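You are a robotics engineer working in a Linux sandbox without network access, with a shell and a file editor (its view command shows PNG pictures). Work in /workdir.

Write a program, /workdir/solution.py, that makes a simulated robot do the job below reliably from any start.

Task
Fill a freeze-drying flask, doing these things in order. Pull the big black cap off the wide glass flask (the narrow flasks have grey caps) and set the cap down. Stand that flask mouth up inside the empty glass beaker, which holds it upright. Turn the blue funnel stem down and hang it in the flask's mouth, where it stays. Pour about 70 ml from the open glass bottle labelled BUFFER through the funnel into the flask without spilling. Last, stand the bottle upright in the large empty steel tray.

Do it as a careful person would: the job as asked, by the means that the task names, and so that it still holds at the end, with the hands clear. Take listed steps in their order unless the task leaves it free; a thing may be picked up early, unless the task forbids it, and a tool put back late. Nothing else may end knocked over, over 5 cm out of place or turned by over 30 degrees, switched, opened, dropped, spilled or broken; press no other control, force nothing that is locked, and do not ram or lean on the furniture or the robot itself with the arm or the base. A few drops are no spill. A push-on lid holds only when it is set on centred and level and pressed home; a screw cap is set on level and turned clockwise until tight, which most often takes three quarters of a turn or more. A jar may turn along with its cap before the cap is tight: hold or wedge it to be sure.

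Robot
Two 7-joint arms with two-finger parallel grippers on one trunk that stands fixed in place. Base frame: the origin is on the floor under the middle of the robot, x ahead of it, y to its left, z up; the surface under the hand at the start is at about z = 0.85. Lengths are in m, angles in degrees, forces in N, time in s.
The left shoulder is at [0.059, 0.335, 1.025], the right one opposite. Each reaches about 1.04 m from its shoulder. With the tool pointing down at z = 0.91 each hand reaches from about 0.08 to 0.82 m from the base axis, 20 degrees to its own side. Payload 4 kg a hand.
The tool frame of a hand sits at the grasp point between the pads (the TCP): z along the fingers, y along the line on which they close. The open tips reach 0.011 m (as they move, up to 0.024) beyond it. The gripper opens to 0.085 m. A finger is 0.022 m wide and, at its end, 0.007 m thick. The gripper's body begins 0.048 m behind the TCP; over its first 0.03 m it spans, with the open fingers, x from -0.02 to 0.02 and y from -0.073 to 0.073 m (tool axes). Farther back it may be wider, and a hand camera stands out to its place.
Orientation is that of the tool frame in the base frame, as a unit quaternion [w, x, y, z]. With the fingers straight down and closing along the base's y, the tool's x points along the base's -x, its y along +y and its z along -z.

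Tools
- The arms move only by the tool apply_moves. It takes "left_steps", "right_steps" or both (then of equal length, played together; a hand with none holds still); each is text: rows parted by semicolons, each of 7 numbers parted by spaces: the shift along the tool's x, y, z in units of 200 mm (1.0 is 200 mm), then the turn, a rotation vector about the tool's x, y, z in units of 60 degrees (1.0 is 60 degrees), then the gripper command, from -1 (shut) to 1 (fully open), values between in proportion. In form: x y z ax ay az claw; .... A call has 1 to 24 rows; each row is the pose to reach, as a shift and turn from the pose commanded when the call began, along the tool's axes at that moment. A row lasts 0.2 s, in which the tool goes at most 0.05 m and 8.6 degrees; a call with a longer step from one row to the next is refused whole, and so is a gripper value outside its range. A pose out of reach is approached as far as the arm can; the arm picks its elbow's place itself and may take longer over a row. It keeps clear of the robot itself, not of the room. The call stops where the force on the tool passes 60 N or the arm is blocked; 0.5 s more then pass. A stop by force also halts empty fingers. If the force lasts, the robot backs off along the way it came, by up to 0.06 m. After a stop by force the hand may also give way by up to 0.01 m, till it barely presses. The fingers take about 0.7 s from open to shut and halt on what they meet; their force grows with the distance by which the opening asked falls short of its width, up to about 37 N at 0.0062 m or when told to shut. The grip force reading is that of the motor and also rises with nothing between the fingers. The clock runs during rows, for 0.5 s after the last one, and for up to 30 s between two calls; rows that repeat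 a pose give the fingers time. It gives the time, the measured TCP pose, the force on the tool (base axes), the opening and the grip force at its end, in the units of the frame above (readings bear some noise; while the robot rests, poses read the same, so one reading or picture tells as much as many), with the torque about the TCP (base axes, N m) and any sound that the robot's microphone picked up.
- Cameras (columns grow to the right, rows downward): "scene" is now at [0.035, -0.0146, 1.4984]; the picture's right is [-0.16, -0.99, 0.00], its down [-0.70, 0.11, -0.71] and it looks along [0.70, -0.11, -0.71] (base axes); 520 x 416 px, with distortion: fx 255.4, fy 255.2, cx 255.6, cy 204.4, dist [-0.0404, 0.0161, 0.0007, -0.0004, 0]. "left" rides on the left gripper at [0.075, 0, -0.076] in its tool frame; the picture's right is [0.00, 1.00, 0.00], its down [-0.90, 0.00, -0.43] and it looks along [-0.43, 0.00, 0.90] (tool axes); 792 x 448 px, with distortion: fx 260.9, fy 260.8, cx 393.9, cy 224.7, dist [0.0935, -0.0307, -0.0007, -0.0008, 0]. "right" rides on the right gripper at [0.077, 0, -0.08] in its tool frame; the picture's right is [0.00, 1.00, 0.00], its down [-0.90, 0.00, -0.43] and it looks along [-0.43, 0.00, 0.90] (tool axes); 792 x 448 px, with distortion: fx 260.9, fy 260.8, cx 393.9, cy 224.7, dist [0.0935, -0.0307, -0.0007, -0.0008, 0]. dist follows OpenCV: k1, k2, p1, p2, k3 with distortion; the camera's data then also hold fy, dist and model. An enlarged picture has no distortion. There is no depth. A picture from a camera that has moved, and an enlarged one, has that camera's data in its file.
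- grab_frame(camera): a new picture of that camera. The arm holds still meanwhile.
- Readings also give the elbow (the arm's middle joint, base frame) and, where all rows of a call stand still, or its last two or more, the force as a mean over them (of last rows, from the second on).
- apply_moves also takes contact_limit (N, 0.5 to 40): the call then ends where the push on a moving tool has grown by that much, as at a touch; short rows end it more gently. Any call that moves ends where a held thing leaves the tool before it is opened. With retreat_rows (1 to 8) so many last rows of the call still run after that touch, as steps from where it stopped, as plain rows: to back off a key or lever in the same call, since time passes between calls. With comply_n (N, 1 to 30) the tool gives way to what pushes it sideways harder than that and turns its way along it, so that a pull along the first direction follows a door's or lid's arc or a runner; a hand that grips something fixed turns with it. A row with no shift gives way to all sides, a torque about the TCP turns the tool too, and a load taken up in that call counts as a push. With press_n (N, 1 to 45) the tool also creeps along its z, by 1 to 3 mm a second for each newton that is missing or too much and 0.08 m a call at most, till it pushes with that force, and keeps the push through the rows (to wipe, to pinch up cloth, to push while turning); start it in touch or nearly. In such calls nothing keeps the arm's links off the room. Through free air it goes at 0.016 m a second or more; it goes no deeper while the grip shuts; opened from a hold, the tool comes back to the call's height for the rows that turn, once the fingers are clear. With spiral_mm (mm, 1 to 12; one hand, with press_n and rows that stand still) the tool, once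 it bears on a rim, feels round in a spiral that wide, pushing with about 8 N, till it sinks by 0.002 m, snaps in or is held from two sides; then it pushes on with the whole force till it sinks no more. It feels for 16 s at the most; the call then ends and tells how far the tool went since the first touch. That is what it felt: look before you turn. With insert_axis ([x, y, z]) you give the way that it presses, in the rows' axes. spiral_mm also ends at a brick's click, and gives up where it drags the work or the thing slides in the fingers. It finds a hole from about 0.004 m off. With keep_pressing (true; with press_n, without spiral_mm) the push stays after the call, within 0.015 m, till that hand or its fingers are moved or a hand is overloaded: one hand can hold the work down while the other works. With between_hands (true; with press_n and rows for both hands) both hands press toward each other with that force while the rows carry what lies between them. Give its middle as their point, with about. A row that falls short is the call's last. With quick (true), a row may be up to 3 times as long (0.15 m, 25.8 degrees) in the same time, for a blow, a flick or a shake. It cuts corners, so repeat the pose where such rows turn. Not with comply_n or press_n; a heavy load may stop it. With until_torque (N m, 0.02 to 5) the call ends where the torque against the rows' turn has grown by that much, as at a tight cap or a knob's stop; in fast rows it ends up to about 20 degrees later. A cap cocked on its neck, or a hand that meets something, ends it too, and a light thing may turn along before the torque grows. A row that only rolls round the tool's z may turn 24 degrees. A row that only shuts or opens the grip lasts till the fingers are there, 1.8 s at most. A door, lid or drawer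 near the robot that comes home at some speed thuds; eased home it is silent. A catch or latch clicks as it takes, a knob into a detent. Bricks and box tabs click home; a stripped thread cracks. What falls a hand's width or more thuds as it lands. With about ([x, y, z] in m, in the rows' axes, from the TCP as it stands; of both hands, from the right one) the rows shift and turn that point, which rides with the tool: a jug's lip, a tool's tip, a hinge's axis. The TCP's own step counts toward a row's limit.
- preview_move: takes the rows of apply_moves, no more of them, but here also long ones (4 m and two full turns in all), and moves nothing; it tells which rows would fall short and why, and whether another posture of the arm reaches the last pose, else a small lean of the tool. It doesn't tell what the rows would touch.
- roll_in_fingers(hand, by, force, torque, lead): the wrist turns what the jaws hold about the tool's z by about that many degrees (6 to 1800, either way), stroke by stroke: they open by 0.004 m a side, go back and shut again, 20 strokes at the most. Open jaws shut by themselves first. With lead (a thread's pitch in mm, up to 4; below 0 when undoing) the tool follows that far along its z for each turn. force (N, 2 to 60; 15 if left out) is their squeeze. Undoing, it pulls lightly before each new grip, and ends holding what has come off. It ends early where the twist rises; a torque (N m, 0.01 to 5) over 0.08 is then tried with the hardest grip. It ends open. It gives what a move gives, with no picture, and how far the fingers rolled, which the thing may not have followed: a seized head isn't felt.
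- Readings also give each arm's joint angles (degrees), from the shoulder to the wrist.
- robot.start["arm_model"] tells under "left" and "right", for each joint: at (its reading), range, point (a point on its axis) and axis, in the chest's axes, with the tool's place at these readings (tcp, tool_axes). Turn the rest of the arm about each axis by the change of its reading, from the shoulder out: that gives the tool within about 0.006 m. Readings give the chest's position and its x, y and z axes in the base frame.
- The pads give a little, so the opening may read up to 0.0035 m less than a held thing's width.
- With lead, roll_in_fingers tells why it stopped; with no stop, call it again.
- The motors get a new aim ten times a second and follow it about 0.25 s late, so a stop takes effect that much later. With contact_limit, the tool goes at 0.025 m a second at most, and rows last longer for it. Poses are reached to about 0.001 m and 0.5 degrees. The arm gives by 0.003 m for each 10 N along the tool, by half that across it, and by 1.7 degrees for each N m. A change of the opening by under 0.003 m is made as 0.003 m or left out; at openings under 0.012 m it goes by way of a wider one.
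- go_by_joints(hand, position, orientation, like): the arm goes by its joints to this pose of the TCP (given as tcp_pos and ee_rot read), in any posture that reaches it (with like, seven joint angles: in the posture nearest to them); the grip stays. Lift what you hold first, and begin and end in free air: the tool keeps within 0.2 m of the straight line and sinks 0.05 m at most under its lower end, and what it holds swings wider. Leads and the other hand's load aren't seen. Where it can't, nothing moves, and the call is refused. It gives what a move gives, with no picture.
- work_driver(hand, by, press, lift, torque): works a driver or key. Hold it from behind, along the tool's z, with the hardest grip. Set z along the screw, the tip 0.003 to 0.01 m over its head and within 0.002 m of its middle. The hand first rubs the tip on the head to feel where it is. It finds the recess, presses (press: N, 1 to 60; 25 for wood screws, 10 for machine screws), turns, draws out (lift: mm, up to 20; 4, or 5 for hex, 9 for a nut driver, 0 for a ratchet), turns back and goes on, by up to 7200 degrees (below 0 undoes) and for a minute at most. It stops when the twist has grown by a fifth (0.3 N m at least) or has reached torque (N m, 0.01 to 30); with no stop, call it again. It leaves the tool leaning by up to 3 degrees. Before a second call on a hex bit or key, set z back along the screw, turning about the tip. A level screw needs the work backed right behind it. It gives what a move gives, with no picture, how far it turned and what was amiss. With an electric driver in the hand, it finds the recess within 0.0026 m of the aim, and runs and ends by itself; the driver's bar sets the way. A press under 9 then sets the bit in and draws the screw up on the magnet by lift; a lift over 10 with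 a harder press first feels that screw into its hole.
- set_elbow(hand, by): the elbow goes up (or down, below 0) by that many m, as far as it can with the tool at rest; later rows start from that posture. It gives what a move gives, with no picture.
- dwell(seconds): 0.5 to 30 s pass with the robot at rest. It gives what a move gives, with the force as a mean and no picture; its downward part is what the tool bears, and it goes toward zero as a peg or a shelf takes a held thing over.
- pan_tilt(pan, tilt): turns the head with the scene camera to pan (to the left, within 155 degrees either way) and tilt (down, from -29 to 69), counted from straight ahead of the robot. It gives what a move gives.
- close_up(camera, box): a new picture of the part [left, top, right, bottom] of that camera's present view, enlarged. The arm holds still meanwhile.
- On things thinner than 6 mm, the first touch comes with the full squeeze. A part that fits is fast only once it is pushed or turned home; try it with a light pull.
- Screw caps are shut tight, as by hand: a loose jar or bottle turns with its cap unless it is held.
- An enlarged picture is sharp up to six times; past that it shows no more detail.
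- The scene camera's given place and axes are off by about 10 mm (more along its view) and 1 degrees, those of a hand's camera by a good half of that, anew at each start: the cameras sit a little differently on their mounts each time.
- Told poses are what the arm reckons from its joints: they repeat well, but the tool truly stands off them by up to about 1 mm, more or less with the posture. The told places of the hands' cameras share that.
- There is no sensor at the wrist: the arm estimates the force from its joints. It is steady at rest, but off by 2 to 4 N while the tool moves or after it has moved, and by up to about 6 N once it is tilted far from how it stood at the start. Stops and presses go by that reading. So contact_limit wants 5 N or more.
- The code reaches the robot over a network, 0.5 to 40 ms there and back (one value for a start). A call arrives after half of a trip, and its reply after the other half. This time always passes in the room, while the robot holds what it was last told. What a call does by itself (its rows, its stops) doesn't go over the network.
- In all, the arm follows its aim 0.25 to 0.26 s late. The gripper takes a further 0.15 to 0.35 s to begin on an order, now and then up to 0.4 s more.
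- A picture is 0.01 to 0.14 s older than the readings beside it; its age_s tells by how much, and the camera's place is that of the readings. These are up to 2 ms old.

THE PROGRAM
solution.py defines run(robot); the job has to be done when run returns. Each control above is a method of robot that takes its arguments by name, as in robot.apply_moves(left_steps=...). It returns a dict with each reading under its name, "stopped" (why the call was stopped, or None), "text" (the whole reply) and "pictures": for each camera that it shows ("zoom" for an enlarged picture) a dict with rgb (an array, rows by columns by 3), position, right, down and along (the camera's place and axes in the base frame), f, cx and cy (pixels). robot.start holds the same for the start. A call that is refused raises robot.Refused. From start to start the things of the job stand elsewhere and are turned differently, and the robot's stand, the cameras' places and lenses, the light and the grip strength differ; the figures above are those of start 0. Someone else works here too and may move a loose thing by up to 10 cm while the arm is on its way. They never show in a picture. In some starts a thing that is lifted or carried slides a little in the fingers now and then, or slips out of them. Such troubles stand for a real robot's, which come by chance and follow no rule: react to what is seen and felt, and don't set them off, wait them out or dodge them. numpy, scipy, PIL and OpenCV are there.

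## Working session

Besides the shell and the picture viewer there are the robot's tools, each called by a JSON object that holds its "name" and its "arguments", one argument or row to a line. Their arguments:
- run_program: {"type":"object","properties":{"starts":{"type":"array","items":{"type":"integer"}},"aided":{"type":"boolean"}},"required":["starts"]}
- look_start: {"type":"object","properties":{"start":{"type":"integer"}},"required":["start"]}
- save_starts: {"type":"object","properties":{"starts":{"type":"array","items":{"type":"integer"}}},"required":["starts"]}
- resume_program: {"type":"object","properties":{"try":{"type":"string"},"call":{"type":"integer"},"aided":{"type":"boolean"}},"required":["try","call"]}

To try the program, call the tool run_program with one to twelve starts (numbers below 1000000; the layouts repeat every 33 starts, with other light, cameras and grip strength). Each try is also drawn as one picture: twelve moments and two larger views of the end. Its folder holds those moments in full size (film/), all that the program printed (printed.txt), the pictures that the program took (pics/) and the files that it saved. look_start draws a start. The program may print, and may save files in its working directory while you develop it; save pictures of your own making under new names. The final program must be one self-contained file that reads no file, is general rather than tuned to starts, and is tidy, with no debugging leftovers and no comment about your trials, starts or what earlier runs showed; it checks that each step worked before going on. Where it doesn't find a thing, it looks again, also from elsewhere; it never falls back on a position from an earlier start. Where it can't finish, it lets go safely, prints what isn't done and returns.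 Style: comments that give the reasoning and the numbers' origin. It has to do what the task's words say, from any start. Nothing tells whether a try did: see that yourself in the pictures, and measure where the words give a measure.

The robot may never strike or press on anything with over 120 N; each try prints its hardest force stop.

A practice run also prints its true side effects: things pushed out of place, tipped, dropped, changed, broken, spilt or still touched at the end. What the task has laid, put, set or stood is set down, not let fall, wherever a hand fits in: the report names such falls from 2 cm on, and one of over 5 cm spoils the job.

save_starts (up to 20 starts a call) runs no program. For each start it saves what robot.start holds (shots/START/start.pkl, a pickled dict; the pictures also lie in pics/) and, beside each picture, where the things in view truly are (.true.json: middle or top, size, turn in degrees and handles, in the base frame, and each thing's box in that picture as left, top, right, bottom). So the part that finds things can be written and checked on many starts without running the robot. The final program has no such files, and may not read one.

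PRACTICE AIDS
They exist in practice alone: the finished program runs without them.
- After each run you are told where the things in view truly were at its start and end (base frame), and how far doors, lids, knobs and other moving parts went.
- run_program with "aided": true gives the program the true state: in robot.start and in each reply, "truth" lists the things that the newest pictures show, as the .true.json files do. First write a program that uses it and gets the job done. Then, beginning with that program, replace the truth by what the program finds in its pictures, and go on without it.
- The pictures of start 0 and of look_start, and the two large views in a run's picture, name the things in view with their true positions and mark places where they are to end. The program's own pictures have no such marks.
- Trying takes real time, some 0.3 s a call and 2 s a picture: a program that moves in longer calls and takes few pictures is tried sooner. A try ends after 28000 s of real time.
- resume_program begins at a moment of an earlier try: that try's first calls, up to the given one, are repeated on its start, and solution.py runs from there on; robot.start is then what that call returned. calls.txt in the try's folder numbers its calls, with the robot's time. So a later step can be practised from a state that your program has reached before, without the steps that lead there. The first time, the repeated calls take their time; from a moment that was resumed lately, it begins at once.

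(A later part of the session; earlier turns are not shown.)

{"name": "run_program", "arguments": {
  "starts": [6,7,8,9,10,11,12,13,14,15,16,17],
  "aided": true
}}

```text
start 6: the program ran to its end; ended at 476 s after 201 calls; force stops 0; side effects: none; picture: runs/018_start6/film.png
truly, at the start (base frame, m): wide glass flask middle [0.81, 0.07, 0.885], turned -116.0 degrees; lab beaker middle [0.59, -0.207, 0.897], turned -95.0 degrees; funnel middle [0.476, 0.17, 0.912], turned 95.0 degrees; lab bottle middle [0.508, -0.395, 0.918], turned -111.0 degrees; steel instrument tray top [0.43, -0.195, 0.851], turned 61.0 degrees; steel instrument tray middle [0.43, -0.195, 0.861], turned 61.0 degrees
truly, at the end (base frame, m): wide glass flask middle [0.482, 0.051, 0.88], turned 0.0 degrees; lab beaker middle [0.593, -0.203, 0.897], turned -104.0 degrees; funnel middle [0.475, 0.204, 0.912], turned 99.0 degrees; lab bottle middle [0.508, -0.395, 0.918], turned -111.0 degrees; steel instrument tray top [0.43, -0.195, 0.851], turned 61.0 degrees
truly, parts that move: valve knob turns from 0 (shut) to 180 (open) degrees: -0 at the start, -0 to -0 on the way, -0 at the end; front carton flap turns from 0 (shut) to 180 (open) degrees: 104 at the start, 104 to 104 on the way, 104 at the end; freeze dryer door turns from 0 (shut) to 115 (open) degrees: 0 at the start, 0 to 0 on the way, 0 at the end; cool key slides from 0 (shut) to 2 (open) mm: -0 at the start, -0 to -0 on the way, -0 at the end; valve knob turns from 0 (shut) to 180 (open) degrees: -0 at the start, -0 to -0 on the way, -0 at the end; valve knob turns from 0 (shut) to 180 (open) degrees: 0 at the start, 0 to 0 on the way, 0 at the end; back carton flap turns from 0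 (shut) to 180 (open) degrees: 104 at the start, 104 to 104 on the way, 104 at the end
  [99 set_down right False]Trouble: the flask did not go into the beaker @99.
  [114 set_down right False]Trouble: the flask did not go into the beaker @114.
  [126 set_down right False]Trouble: the flask did not go into the beaker @126.
  [138 gauge right False]Trouble: the wide flask is not seen in the hand @138.
  [148 gauge right False]Trouble: the wide flask is not seen in the hand @148.
  [164 set_down right False]Trouble: the flask did not go into the beaker @164.
  [174 gauge right False]Trouble: the wide flask is not seen in the hand @174.
  [183 gauge right False]Trouble: the wide flask is not seen in the hand @183.
Not done: standing the flask in the beaker; hanging the funnel in the flask; pouring 70 ml; standing the bottle in the tray
real 635 cpu 102 calls 195 refused 6

start 7: the program ran to its end; ended at 467 s after 232 calls; force stops 0; side effects: none; picture: runs/018_start7/film.png
truly, at the start (base frame, m): wide glass flask middle [0.81, 0.07, 0.885], turned -116.0 degrees; lab beaker middle [0.493, -0.057, 0.897], turned -174.0 degrees; funnel middle [0.528, 0.063, 0.912], turned 2.0 degrees; lab bottle middle [0.488, -0.427, 0.918], turned 98.0 degrees; steel instrument tray top [0.492, -0.233, 0.851], turned 14.0 degrees; steel instrument tray middle [0.492, -0.233, 0.861], turned 14.0 degrees; long-port rubber valve middle [0.763, 0.174, 0.869], turned -170.0 degrees; valve knob middle [0.784, 0.132, 0.869], turned to -0.0 degrees (shut 0.0, open 180.0)
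truly, at the end (base frame, m): wide glass flask middle [0.489, -0.056, 0.914], turned 95.0 degrees; lab beaker middle [0.492, -0.056, 0.897], turned -174.0 degrees; funnel middle [0.492, -0.049, 0.965], turned 59.0 degrees; lab bottle middle [0.495, -0.235, 0.919], turned 130.0 degrees; steel instrument tray top [0.492, -0.233, 0.851], turned 14.0 degrees
truly, parts that move: valve knob turns from 0 (shut) to 180 (open) degrees: -0 at the start, -0 to -0 on the way, -0 at the end; front carton flap turns from 0 (shut) to 180 (open) degrees: 104 at the start, 104 to 104 on the way, 104 at the end; back carton flap turns from 0 (shut) to 180 (open) degrees: 104 at the start, 104 to 104 on the way, 104 at the end; freeze dryer door turns from 0 (shut) to 115 (open) degrees: 0 at the start, 0 to 0 on the way, 0 at the end; valve knob turns from 0 (shut) to 180 (open) degrees: -0 at the start, -0 to -0 on the way, -0 at the end; valve knob turns from 0 (shut) to 180 (open) degrees: 0 at the start, 0 to 0 on the way, 0 at the end; cool key slides from 0 (shut) to 2 (open) mm: -0 at the start, -0 to -0 on the way, -0 at the end; freeze dryer power switch turns from 11 (shut) to -11 (open) degrees: 11 at the start, 11 to 11 on the way, 11 at the end
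88.0:w 91.0:32 94.0:56 95.6:60 96.6:69 Done; the flask holds about 69 ml.
real 711 cpu 66 calls 231 refused 1

start 8: the program ran to its end; ended at 450 s after 226 calls; force stops 0; side effects: none; picture: runs/018_start8/film.png
truly, at the start (base frame, m): wide glass flask middle [0.76, 0.07, 0.885], turned -116.0 degrees; lab beaker middle [0.391, -0.028, 0.897], turned 146.0 degrees; funnel middle [0.429, 0.298, 0.912], turned -128.0 degrees; lab bottle middle [0.517, -0.207, 0.918], turned 59.0 degrees; steel instrument tray top [0.384, -0.407, 0.851], turned 127.0 degrees; long-port rubber valve middle [0.713, 0.174, 0.869], turned -170.0 degrees; valve knob middle [0.734, 0.132, 0.869], turned to -0.0 degrees (shut 0.0, open 180.0); white tabbed stopper middle [0.718, 0.281, 0.865], turned 115.0 degrees; white tabbed stopper middle [0.713, 0.302, 0.862], turned -10.0 degrees; white tabbed stopper middle [0.706, 0.328, 0.863], turned 53.0 degrees; white tabbed stopper middle [0.738, 0.285, 0.863], turned 72.0 degrees; white tabbed stopper middle [0.726, 0.32, 0.863], turned -11.0 degrees; white tabbed stopper middle [0.734, 0.305, 0.863], turned -8.0 degrees; small zip bag middle [0.741, 0.299, 0.86]; white tabbed stopper middle [0.734, 0.337, 0.863], turned 75.0 degrees
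truly, at the end (base frame, m): wide glass flask middle [0.392, -0.018, 0.914], turned 78.0 degrees; lab beaker middle [0.393, -0.02, 0.897], turned 142.0 degrees; funnel middle [0.403, -0.015, 0.966], turned 23.0 degrees; lab bottle middle [0.383, -0.405, 0.919], turned 60.0 degrees; steel instrument tray middle [0.384, -0.407, 0.861], turned 127.0 degrees
truly, parts that move: valve knob turns from 0 (shut) to 180 (open) degrees: -0 at the start, -0 to -0 on the way, -0 at the end; front carton flap turns from 0 (shut) to 180 (open) degrees: 104 at the start, 104 to 104 on the way, 104 at the end; back carton flap turns from 0 (shut) to 180 (open) degrees: 104 at the start, 104 to 104 on the way, 104 at the end; freeze dryer door turns from 0 (shut) to 115 (open) degrees: 0 at the start, 0 to 0 on the way, 0 at the end; valve knob turns from 0 (shut) to 180 (open) degrees: -0 at the start, -0 to -0 on the way, -0 at the end; valve knob turns from 0 (shut) to 180 (open) degrees: 0 at the start, 0 to 0 on the way, 0 at the end; left cupboard door turns from 0 (shut) to 108 (open) degrees: 0 at the start, 0 to 0 on the way, 0 at the end; freeze dryer power switch turns from 11 (shut) to -11 (open) degrees: 11 at the start, 11 to 11 on the way, 11 at the end
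88.0:w 91.0:46 93.6:68 Done; the flask holds about 68 ml.
real 631 cpu 64 calls 225 refused 1

start 9: the program ran to its end; ended at 459 s after 217 calls; force stops 0; side effects: none; picture: runs/018_start9/film.png
truly, at the start (base frame, m): wide glass flask middle [0.76, 0.02, 0.885], turned -116.0 degrees; lab beaker middle [0.377, 0.044, 0.897], turned -4.0 degrees; funnel middle [0.53, 0.164, 0.912], turned 139.0 degrees; lab bottle middle [0.526, -0.452, 0.918], turned 121.0 degrees; steel instrument tray top [0.39, -0.205, 0.851], turned 85.0 degrees; steel instrument tray middle [0.39, -0.205, 0.861], turned 85.0 degrees
truly, at the end (base frame, m): wide glass flask middle [0.379, 0.048, 0.914], turned 97.0 degrees; lab beaker middle [0.377, 0.047, 0.897], turned -3.0 degrees; funnel middle [0.383, 0.054, 0.965], turned 59.0 degrees; lab bottle middle [0.392, -0.203, 0.919], turned -59.0 degrees; steel instrument tray top [0.39, -0.205, 0.851], turned 85.0 degrees
truly, parts that move: valve knob turns from 0 (shut) to 180 (open) degrees: -0 at the start, -0 to -0 on the way, -0 at the end; front carton flap turns from 0 (shut) to 180 (open) degrees: 104 at the start, 104 to 104 on the way, 104 at the end; back carton flap turns from 0 (shut) to 180 (open) degrees: 104 at the start, 104 to 104 on the way, 104 at the end; valve knob turns from 0 (shut) to 180 (open) degrees: -0 at the start, -0 to -0 on the way, -0 at the end; valve knob turns from 0 (shut) to 180 (open) degrees: 0 at the start, 0 to 0 on the way, 0 at the end; freeze dryer door turns from 0 (shut) to 115 (open) degrees: 0 at the start, 0 to 0 on the way, 0 at the end; freeze dryer power switch turns from 11 (shut) to -11 (open) degrees: 11 at the start, 11 to 11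 on the way, 11 at the end; cool key slides from 0 (shut) to 2 (open) mm: -0 at the start, -0 to -0 on the way, -0 at the end
  [60 gauge right False]68.0:w 71.0:w 74.0:w 75.3:w Done; the flask holds about 68 ml.
real 546 cpu 68 calls 214 refused 3

start 10: the program ran to its end; ended at 491 s after 242 calls; force stops 0; side effects: none; picture: runs/018_start10/film.png
truly, at the start (base frame, m): wide glass flask middle [0.81, 0.07, 0.885], turned -116.0 degrees; lab beaker middle [0.441, 0.14, 0.897], turned -4.0 degrees; funnel middle [0.503, 0.337, 0.912], turned 21.0 degrees; lab bottle middle [0.625, -0.454, 0.918], turned -91.0 degrees; steel instrument tray top [0.477, -0.319, 0.851], turned -79.0 degrees; steel instrument tray middle [0.477, -0.319, 0.861], turned -79.0 degrees; cap middle [0.68, -0.37, 0.863], turned -90.0 degrees
truly, at the end (base frame, m): wide glass flask middle [0.441, 0.138, 0.914], turned 97.0 degrees; lab beaker middle [0.44, 0.139, 0.897], turned -5.0 degrees; funnel middle [0.438, 0.147, 0.966], turned 103.0 degrees; lab bottle middle [0.478, -0.314, 0.919], turned -102.0 degrees
truly, parts that move: valve knob turns from 0 (shut) to 180 (open) degrees: -0 at the start, -0 to -0 on the way, -0 at the end; front carton flap turns from 0 (shut) to 180 (open) degrees: 104 at the start, 104 to 104 on the way, 104 at the end; back carton flap turns from 0 (shut) to 180 (open) degrees: 104 at the start, 104 to 104 on the way, 104 at the end; freeze dryer door turns from 0 (shut) to 115 (open) degrees: 0 at the start, 0 to 0 on the way, 0 at the end; valve knob turns from 0 (shut) to 180 (open) degrees: -0 at the start, -0 to -0 on the way, -0 at the end; valve knob turns from 0 (shut) to 180 (open) degrees: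 0 at the start, 0 to 0 on the way, 0 at the end; first manifold knob turns from 0 (shut) to 180 (open) degrees: 0 at the start, 0 to 0 on the way, 0 at the end; second manifold knob turns from 0 (shut) to 180 (open) degrees: 0 at the start, 0 to 0 on the way, 0 at the end
Trouble: the bottle is not where it was @91.
  [100 hunt bottle None]88.0:w 91.0:42 94.0:63 94.8:70 Done; the flask holds about 70 ml.
real 730 cpu 62 calls 242 refused 0

start 11: the program ran to its end; ended at 1117 s after 459 calls; force stops 0; side effects: none; picture: runs/018_start11/film.png
truly, at the start (base frame, m): wide glass flask middle [0.76, 0.07, 0.885], turned -116.0 degrees; lab beaker middle [0.517, -0.078, 0.897], turned -28.0 degrees; funnel middle [0.553, 0.365, 0.912], turned 49.0 degrees; lab bottle middle [0.753, -0.324, 0.918], turned -147.0 degrees; steel instrument tray top [0.39, -0.23, 0.851], turned -90.0 degrees; steel instrument tray middle [0.39, -0.23, 0.861], turned -90.0 degrees; long-port rubber valve middle [0.713, 0.174, 0.869], turned -170.0 degrees; white tabbed stopper middle [0.718, 0.281, 0.865], turned 115.0 degrees; white tabbed stopper middle [0.713, 0.302, 0.862], turned -10.0 degrees; white tabbed stopper middle [0.706, 0.327, 0.863], turned 53.0 degrees
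truly, at the end (base frame, m): wide glass flask middle [0.516, -0.078, 0.914], turned 93.0 degrees; lab beaker middle [0.515, -0.077, 0.897], turned -28.0 degrees; funnel middle [0.656, 0.22, 0.879], turned 43.0 degrees; lab bottle middle [0.753, -0.324, 0.918], turned -147.0 degrees; steel instrument tray top [0.39, -0.23, 0.851], turned -90.0 degrees
truly, parts that move: valve knob turns from 0 (shut) to 180 (open) degrees: -0 at the start, -0 to -0 on the way, -0 at the end; front carton flap turns from 0 (shut) to 180 (open) degrees: 104 at the start, 104 to 104 on the way, 104 at the end; back carton flap turns from 0 (shut) to 180 (open) degrees: 104 at the start, 104 to 104 on the way, 104 at the end; freeze dryer door turns from 0 (shut) to 115 (open) degrees: 0 at the start, 0 to 0 on the way, 0 at the end; valve knob turns from 0 (shut) to 180 (open) degrees: -0 at the start, -0 to -0 on the way, -0 at the end; valve knob turns from 0 (shut) to 180 (open) degrees: 0 at the start, 0 to 0 on the way, 0 at the end; valve knob turns from 0 (shut) to 180 (open) degrees: -0 at the start, -0 to -0 on the way, -0 at the end
  [59 gauge right False]  STOPPED 113 go_by_joints stopped (left hand): the held thing left the tool; the commanded pose is now the measured one
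  heard 113 thud
Trouble: the funnel slipped out of the left hand @114.
Trouble: the funnel was not found @162.
Trouble: the funnel was not found @213.
Trouble: the funnel was not found @262.
Trouble: the funnel was not found @314.
Trouble: the funnel was not found @364.
Trouble: the funnel was not found @411.
Trouble: the funnel was not found @457.
Not done: hanging the funnel in the flask; pouring 70 ml; standing the bottle in the tray
real 1173 cpu 126 calls 458 refused 1

start 12: the program ran to its end; ended at 516 s after 249 calls; force stops 0; side effects: none; picture: runs/018_start12/film.png
truly, at the start (base frame, m): wide glass flask middle [0.81, 0.07, 0.885], turned -116.0 degrees; lab beaker middle [0.521, 0.097, 0.897], turned 7.0 degrees; funnel middle [0.454, 0.443, 0.912], turned -127.0 degrees; lab bottle middle [0.529, -0.392, 0.918], turned -160.0 degrees; steel instrument tray top [0.528, -0.195, 0.851], turned -66.0 degrees; steel instrument tray middle [0.528, -0.195, 0.861], turned -66.0 degrees
truly, at the end (base frame, m): wide glass flask middle [0.512, 0.099, 0.914], turned 96.0 degrees; lab beaker middle [0.511, 0.098, 0.897], turned -1.0 degrees; funnel middle [0.518, 0.105, 0.965], turned 49.0 degrees; lab bottle middle [0.528, -0.193, 0.919], turned -149.0 degrees; steel instrument tray top [0.528, -0.195, 0.851], turned -66.0 degrees
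truly, parts that move: valve knob turns from 0 (shut) to 180 (open) degrees: -0 at the start, -0 to -0 on the way, -0 at the end; back carton flap turns from 0 (shut) to 180 (open) degrees: 104 at the start, 104 to 104 on the way, 104 at the end; freeze dryer door turns from 0 (shut) to 115 (open) degrees: 0 at the start, 0 to 0 on the way, 0 at the end; valve knob turns from 0 (shut) to 180 (open) degrees: -0 at the start, -0 to -0 on the way, -0 at the end; valve knob turns from 0 (shut) to 180 (open) degrees: 0 at the start, 0 to 0 on the way, 0 at the end; front carton flap turns from 0 (shut) to 180 (open) degrees: 104 at the start, 104 to 104 on the way, 104 at the end; freeze dryer power switch turns from 11 (shut) to -11 (open) degrees: 11 at the start, 11 to 11 on the way, 11 at the end; cool key slides from 0 (shut) to 2 (open) mm: -0 at the start, -0 to -0 on the way, -0 at the end
  [95 set_down right False]Trouble: the flask did not go into the beaker @95.
88.0:w 91.0:26 94.0:48 96.5:62 97.4:67 97.8:69 Done; the flask holds about 69 ml.
real 748 cpu 63 calls 248 refused 1

start 13: the program ran to its end; ended at 493 s after 243 calls; force stops 0; side effects: none; picture: runs/018_start13/film.png
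truly, at the start (base frame, m): wide glass flask middle [0.76, 0.02, 0.885], turned -116.0 degrees; lab beaker middle [0.438, 0.095, 0.897], turned -2.0 degrees; funnel middle [0.375, 0.268, 0.912], turned 149.0 degrees; lab bottle middle [0.531, -0.061, 0.918], turned 155.0 degrees; steel instrument tray top [0.367, -0.138, 0.851], turned 80.0 degrees; steel instrument tray middle [0.367, -0.138, 0.861], turned 80.0 degrees
truly, at the end (base frame, m): wide glass flask middle [0.44, 0.098, 0.914], turned 95.0 degrees; lab beaker middle [0.438, 0.097, 0.897], turned -2.0 degrees; funnel middle [0.447, 0.105, 0.966], turned 48.0 degrees; lab bottle middle [0.369, -0.139, 0.919], turned 171.0 degrees; steel instrument tray top [0.367, -0.138, 0.851], turned 80.0 degrees
truly, parts that move: valve knob turns from 0 (shut) to 180 (open) degrees: -0 at the start, -0 to -0 on the way, -0 at the end; front carton flap turns from 0 (shut) to 180 (open) degrees: 104 at the start, 104 to 104 on the way, 104 at the end; back carton flap turns from 0 (shut) to 180 (open) degrees: 104 at the start, 104 to 104 on the way, 104 at the end; valve knob turns from 0 (shut) to 180 (open) degrees: 0 at the start, 0 to 0 on the way, 0 at the end; valve knob turns from 0 (shut) to 180 (open) degrees: -0 at the start, -0 to -0 on the way, -0 at the end; freeze dryer door turns from 0 (shut) to 115 (open) degrees: 0 at the start, 0 to 0 on the way, 0 at the end
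Trouble: the funnel is not where it was @109.
  [118 hunt funnel None]88.0:55 89.7:37 90.1:42 Done; the flask holds about 70 ml.
real 688 cpu 67 calls 240 refused 3

start 14: the program did not end by itself; ended at 352 s after 165 calls; force stops 0; side effects: buffer bottle is still touched; picture: runs/018_start14/film.png
truly, at the start (base frame, m): wide glass flask middle [0.76, 0.07, 0.885], turned -116.0 degrees; lab beaker middle [0.397, 0.141, 0.897], turned -27.0 degrees; funnel middle [0.535, 0.319, 0.912], turned -107.0 degrees; lab bottle middle [0.59, -0.46, 0.918], turned 119.0 degrees; steel instrument tray top [0.372, -0.134, 0.851], turned -91.0 degrees; steel instrument tray middle [0.372, -0.134, 0.861], turned -91.0 degrees; cap middle [0.63, -0.37, 0.863], turned -90.0 degrees; long-port rubber valve middle [0.713, 0.174, 0.869], turned -170.0 degrees; white tabbed stopper middle [0.718, 0.281, 0.865], turned 115.0 degrees; white tabbed stopper middle [0.713, 0.302, 0.862], turned -10.0 degrees; white tabbed stopper middle [0.706, 0.327, 0.863], turned 53.0 degrees; valve knob middle [0.734, 0.132, 0.869], turned to -0.0 degrees (shut 0.0, open 180.0); white tabbed stopper middle [0.726, 0.32, 0.863], turned -11.0 degrees
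truly, at the end (base frame, m): wide glass flask middle [0.396, 0.136, 0.914], turned 96.0 degrees; lab beaker middle [0.395, 0.138, 0.897], turned -27.0 degrees; funnel middle [0.403, 0.142, 0.966], turned 43.0 degrees; lab bottle middle [0.528, 0.151, 1.083], turned -165.0 degrees; steel instrument tray top [0.372, -0.134, 0.851], turned -91.0 degrees; long-port rubber valve middle [0.713, 0.174, 0.869], turned -170.0 degrees; white tabbed stopper middle [0.718, 0.281, 0.865], turned 115.0 degrees; white tabbed stopper middle [0.713, 0.302, 0.862], turned -10.0 degrees; white tabbed stopper middle [0.738, 0.285, 0.863], turned 72.0 degrees; white tabbed stopper middle [0.706, 0.327, 0.863], turned 53.0 degrees; white tabbed stopper middle [0.734, 0.304, 0.863], turned -8.0 degrees; white tabbed stopper middle [0.726, 0.32, 0.863], turned -11.0 degrees; small zip bag middle [0.741, 0.299, 0.86]; black flask cap middle [0.644, -0.113, 0.881], turned 141.0 degrees; white tabbed stopper middle [0.734, 0.337, 0.863], turned 75.0 degrees; narrow glass flask middle [0.858, 0.178, 0.875], turned -89.0 degrees
truly, parts that move: valve knob turns from 0 (shut) to 180 (open) degrees: -0 at the start, -0 to -0 on the way, -0 at the end; front carton flap turns from 0 (shut) to 180 (open) degrees: 104 at the start, 104 to 104 on the way, 104 at the end; back carton flap turns from 0 (shut) to 180 (open) degrees: 104 at the start, 104 to 104 on the way, 104 at the end; freeze dryer door turns from 0 (shut) to 115 (open) degrees: 0 at the start, 0 to 0 on the way, 0 at the end; valve knob turns from 0 (shut) to 180 (open) degrees: -0 at the start, -0 to -0 on the way, -0 at the end; valve knob turns from 0 (shut) to 180 (open) degrees: 0 at the start, 0 to 0 on the way, 0 at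 the end; cool key slides from 0 (shut) to 2 (open) mm: -0 at the start, -0 to -0 on the way, -0 at the end; freeze dryer power switch turns from 11 (shut) to -11 (open) degrees: 11 at the start, 11 to 11 on the way, 11 at the end
  [59 gauge right False]

start 15: the program ran to its end; ended at 533 s after 253 calls; force stops 0; side effects: none; picture: runs/018_start15/film.png
truly, at the start (base frame, m): wide glass flask middle [0.76, 0.12, 0.885], turned -116.0 degrees; lab beaker middle [0.352, -0.065, 0.897], turned -56.0 degrees; funnel middle [0.479, 0.453, 0.912], turned 158.0 degrees; lab bottle middle [0.744, -0.265, 0.918], turned 97.0 degrees; steel instrument tray top [0.403, -0.326, 0.851], turned 0.0 degrees; steel instrument tray middle [0.403, -0.326, 0.861], turned 0.0 degrees; long-port rubber valve middle [0.713, 0.224, 0.869], turned -170.0 degrees; white tabbed stopper middle [0.718, 0.331, 0.865], turned 115.0 degrees; white tabbed stopper middle [0.713, 0.352, 0.862], turned -10.0 degrees; white tabbed stopper middle [0.706, 0.377, 0.863], turned 53.0 degrees; valve knob middle [0.734, 0.182, 0.869], turned to -0.0 degrees (shut 0.0, open 180.0)
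truly, at the end (base frame, m): wide glass flask middle [0.353, -0.065, 0.914], turned 95.0 degrees; lab beaker middle [0.353, -0.064, 0.897], turned -55.0 degrees; funnel middle [0.36, -0.058, 0.966], turned 51.0 degrees; lab bottle middle [0.404, -0.326, 0.919], turned -177.0 degrees; steel instrument tray top [0.403, -0.326, 0.851], turned 0.0 degrees; steel instrument tray middle [0.403, -0.326, 0.861], turned 0.0 degrees
truly, parts that move: valve knob turns from 0 (shut) to 180 (open) degrees: -0 at the start, -0 to -0 on the way, -0 at the end; front carton flap turns from 0 (shut) to 180 (open) degrees: 104 at the start, 104 to 104 on the way, 104 at the end; freeze dryer door turns from 0 (shut) to 115 (open) degrees: 0 at the start, 0 to 0 on the way, 0 at the end; valve knob turns from 0 (shut) to 180 (open) degrees: -0 at the start, -0 to -0 on the way, -0 at the end; valve knob turns from 0 (shut) to 180 (open) degrees: 0 at the start, 0 to 0 on the way, 0 at the end; freeze dryer power switch turns from 11 (shut) to -11 (open) degrees: 11 at the start, 11 to 11 on the way, 11 at the end; cool key slides from 0 (shut) to 2 (open) mm: -0 at the start, -0 to -0 on the way, -0 at the end; left cupboard door turns from 0 (shut) to 108 (open) degrees: 0 at the start, 0 to 0 on the way, 0 at the end
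Trouble: the funnel is not where it was @108.
  [117 hunt funnel None]88.0:w 91.0:29 94.0:49 96.3:64 97.0:65 97.5:70 Done; the flask holds about 70 ml.
real 761 cpu 66 calls 252 refused 1

start 16: the program ran to its end; ended at 497 s after 242 calls; force stops 0; side effects: none; picture: runs/018_start16/film.png
truly, at the start (base frame, m): wide glass flask middle [0.76, 0.02, 0.885], turned -116.0 degrees; lab beaker middle [0.384, 0.096, 0.897], turned -170.0 degrees; funnel middle [0.481, 0.403, 0.912], turned 3.0 degrees; lab bottle middle [0.547, -0.338, 0.918], turned 86.0 degrees; steel instrument tray top [0.386, -0.37, 0.851], turned -96.0 degrees; steel instrument tray middle [0.386, -0.37, 0.861], turned -96.0 degrees; long-port rubber valve middle [0.713, 0.124, 0.869], turned -170.0 degrees; white tabbed stopper middle [0.718, 0.231, 0.865], turned 115.0 degrees; white tabbed stopper middle [0.713, 0.252, 0.862], turned -10.0 degrees; white tabbed stopper middle [0.706, 0.277, 0.863], turned 53.0 degrees; valve knob middle [0.734, 0.082, 0.869], turned to -0.0 degrees (shut 0.0, open 180.0); white tabbed stopper middle [0.726, 0.27, 0.863], turned -11.0 degrees; white tabbed stopper middle [0.738, 0.235, 0.863], turned 72.0 degrees; white tabbed stopper middle [0.734, 0.254, 0.863], turned -8.0 degrees; small zip bag middle [0.741, 0.249, 0.86]; white tabbed stopper middle [0.734, 0.287, 0.863], turned 75.0 degrees
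truly, at the end (base frame, m): wide glass flask middle [0.383, 0.098, 0.914], turned 96.0 degrees; lab beaker middle [0.385, 0.097, 0.897], turned -170.0 degrees; funnel middle [0.379, 0.105, 0.966], turned 110.0 degrees; lab bottle middle [0.386, -0.372, 0.919], turned 94.0 degrees; steel instrument tray top [0.386, -0.37, 0.851], turned -96.0 degrees; steel instrument tray middle [0.386, -0.37, 0.861], turned -96.0 degrees
truly, parts that move: valve knob turns from 0 (shut) to 180 (open) degrees: -0 at the start, -0 to -0 on the way, -0 at the end; front carton flap turns from 0 (shut) to 180 (open) degrees: 104 at the start, 104 to 104 on the way, 104 at the end; back carton flap turns from 0 (shut) to 180 (open) degrees: 104 at the start, 104 to 104 on the way, 104 at the end; valve knob turns from 0 (shut) to 180 (open) degrees: -0 at the start, -0 to -0 on the way, -0 at the end; valve knob turns from 0 (shut) to 180 (open) degrees: 0 at the start, 0 to 0 on the way, 0 at the end; freeze dryer door turns from 0 (shut) to 115 (open) degrees: 0 at the start, 0 to 0 on the way, 0 at the end; cool key slides from 0 (shut) to 2 (open) mm: -0 at the start, -0 to -0 on the way, -0 at the end; freeze dryer power switch turns from 11 (shut) to -11 (open) degrees: 11 at the start, 11 to 11 on the way, 11 at the end
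Trouble: the bottle is not where it was @136.
  [146 hunt bottle None]88.0:33 91.0:59 92.3:70 Done; the flask holds about 70 ml.
real 716 cpu 78 calls 236 refused 6

start 17: the program ran to its end; ended at 306 s after 129 calls; force stops 0; side effects: none; picture: runs/018_start17/film.png
truly, at the start (base frame, m): wide glass flask middle [0.76, 0.12, 0.885], turned -116.0 degrees; lab beaker middle [0.458, 0.052, 0.897], turned -16.0 degrees; funnel middle [0.544, 0.264, 0.912], turned -85.0 degrees; lab bottle middle [0.53, -0.401, 0.918], turned 18.0 degrees; steel instrument tray top [0.461, -0.256, 0.851], turned -9.0 degrees; steel instrument tray middle [0.461, -0.256, 0.861], turned -9.0 degrees; cap middle [0.63, -0.32, 0.863], turned -90.0 degrees; long-port rubber valve middle [0.713, 0.224, 0.869], turned -170.0 degrees; valve knob middle [0.734, 0.182, 0.869], turned to -0.0 degrees (shut 0.0, open 180.0); white tabbed stopper middle [0.718, 0.331, 0.865], turned 115.0 degrees; white tabbed stopper middle [0.713, 0.352, 0.862], turned -10.0 degrees; white tabbed stopper middle [0.706, 0.377, 0.863], turned 53.0 degrees; white tabbed stopper middle [0.738, 0.335, 0.863], turned 72.0 degrees; white tabbed stopper middle [0.726, 0.37, 0.863], turned -11.0 degrees; white tabbed stopper middle [0.734, 0.354, 0.863], turned -8.0 degrees
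truly, at the end (base frame, m): wide glass flask middle [0.479, 0.45, 0.879], turned -120.0 degrees; lab beaker middle [0.458, 0.052, 0.897], turned -16.0 degrees; funnel middle [0.544, 0.264, 0.912], turned -85.0 degrees; lab bottle middle [0.53, -0.401, 0.918], turned 18.0 degrees; steel instrument tray top [0.461, -0.256, 0.851], turned -9.0 degrees; black flask cap middle [0.401, 0.307, 0.877], turned 167.0 degrees
truly, parts that move: valve knob turns from 0 (shut) to 180 (open) degrees: -0 at the start, -0 to -0 on the way, -0 at the end; front carton flap turns from 0 (shut) to 180 (open) degrees: 104 at the start, 104 to 104 on the way, 104 at the end; back carton flap turns from 0 (shut) to 180 (open) degrees: 104 at the start, 104 to 104 on the way, 104 at the end; freeze dryer door turns from 0 (shut) to 115 (open) degrees: 0 at the start, 0 to 0 on the way, 0 at the end; valve knob turns from 0 (shut) to 180 (open) degrees: -0 at the start, -0 to -0 on the way, -0 at the end; valve knob turns from 0 (shut) to 180 (open) degrees: 0 at the start, 0 to 0 on the way, 0 at the end
  [65 set_down right False]Trouble: the cap met something on its way down @65.
  [71 set_down right False]Trouble: the cap met something on its way down @71.
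  [77 set_down right False]Trouble: the cap met something on its way down @77.
  [83 set_down right False]Trouble: the cap met something on its way down @83.
  [89 set_down right False]Trouble: the cap met something on its way down @89.
  [96 set_down right False]Trouble: the cap met something on its way down @96.
  [102 set_down right False]Trouble: the cap met something on its way down @102.
  [109 set_down right False]Trouble: the cap met something on its way down @109.
  [114 set_down right False]Not done: setting the cap down; standing the flask in the beaker; hanging the funnel in the flask; pouring 70 ml; standing the bottle in the tray
real 426 cpu 59 calls 127 refused 2
```

```bash
cd /workdir; ls; wc -l src/*.py; ls runs | tail -20; cat mk.sh; cat ed.py
```

```text
__pycache__
ed.py
exp1.py
exp2.py
exp3.py
exp4.py
exp5.py
exp6.py
exp7.py
exp8.py
expbase.py
hold.py
kin.py
last.sh
lib0.py
ls_truth.py
mk.sh
mock.py
off.py
pics
replay.py
runs
sheet.py
shots
show.py
solution.py
src
start0
t_dbg.py
t_find.py
t_fing.py
t_lev.py
t_lev2.py
t_lev3.py
t_lev4.py
t_lev5.py
t_prof.py
t_rank.py
t_tray.py
tmp
vis0.py
   62 src/dev.py
  272 src/p1.py
  258 src/p2.py
  425 src/p3.py
  131 src/p4.py
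  236 src/p5.py
  479 src/p6.py
 1863 total
015_start3
015_start4
015_start5
015_start6
016_start3
016_start5
017_start3
017_start5
018_start10
018_start11
018_start12
018_start13
018_start14
018_start15
018_start16
018_start17
018_start6
018_start7
018_start8
018_start9
cat src/p[1-9].py > tmp/prog.py; if [ "$1" = final ]; then cp tmp/prog.py solution.py; else cat tmp/prog.py src/dev.py $1 > solution.py; fi; python -m py_compile solution.py; wc -l solution.py
def sub(f,old,new,cnt=1):
    f=f'/workdir/src/{f}.py'; s=open(f).read(); assert s.count(old)>=1,(f,old); open(f,'w').write(s.replace(old,new) if cnt==0 else s.replace(old,new,cnt))
def span(f,a,b,new):
    f=f'/workdir/src/{f}.py'; s=open(f).read(); i=s.index(a); j=s.index(b,i) if b else len(s); open(f,'w').write(s[:i]+new+s[j:])
```

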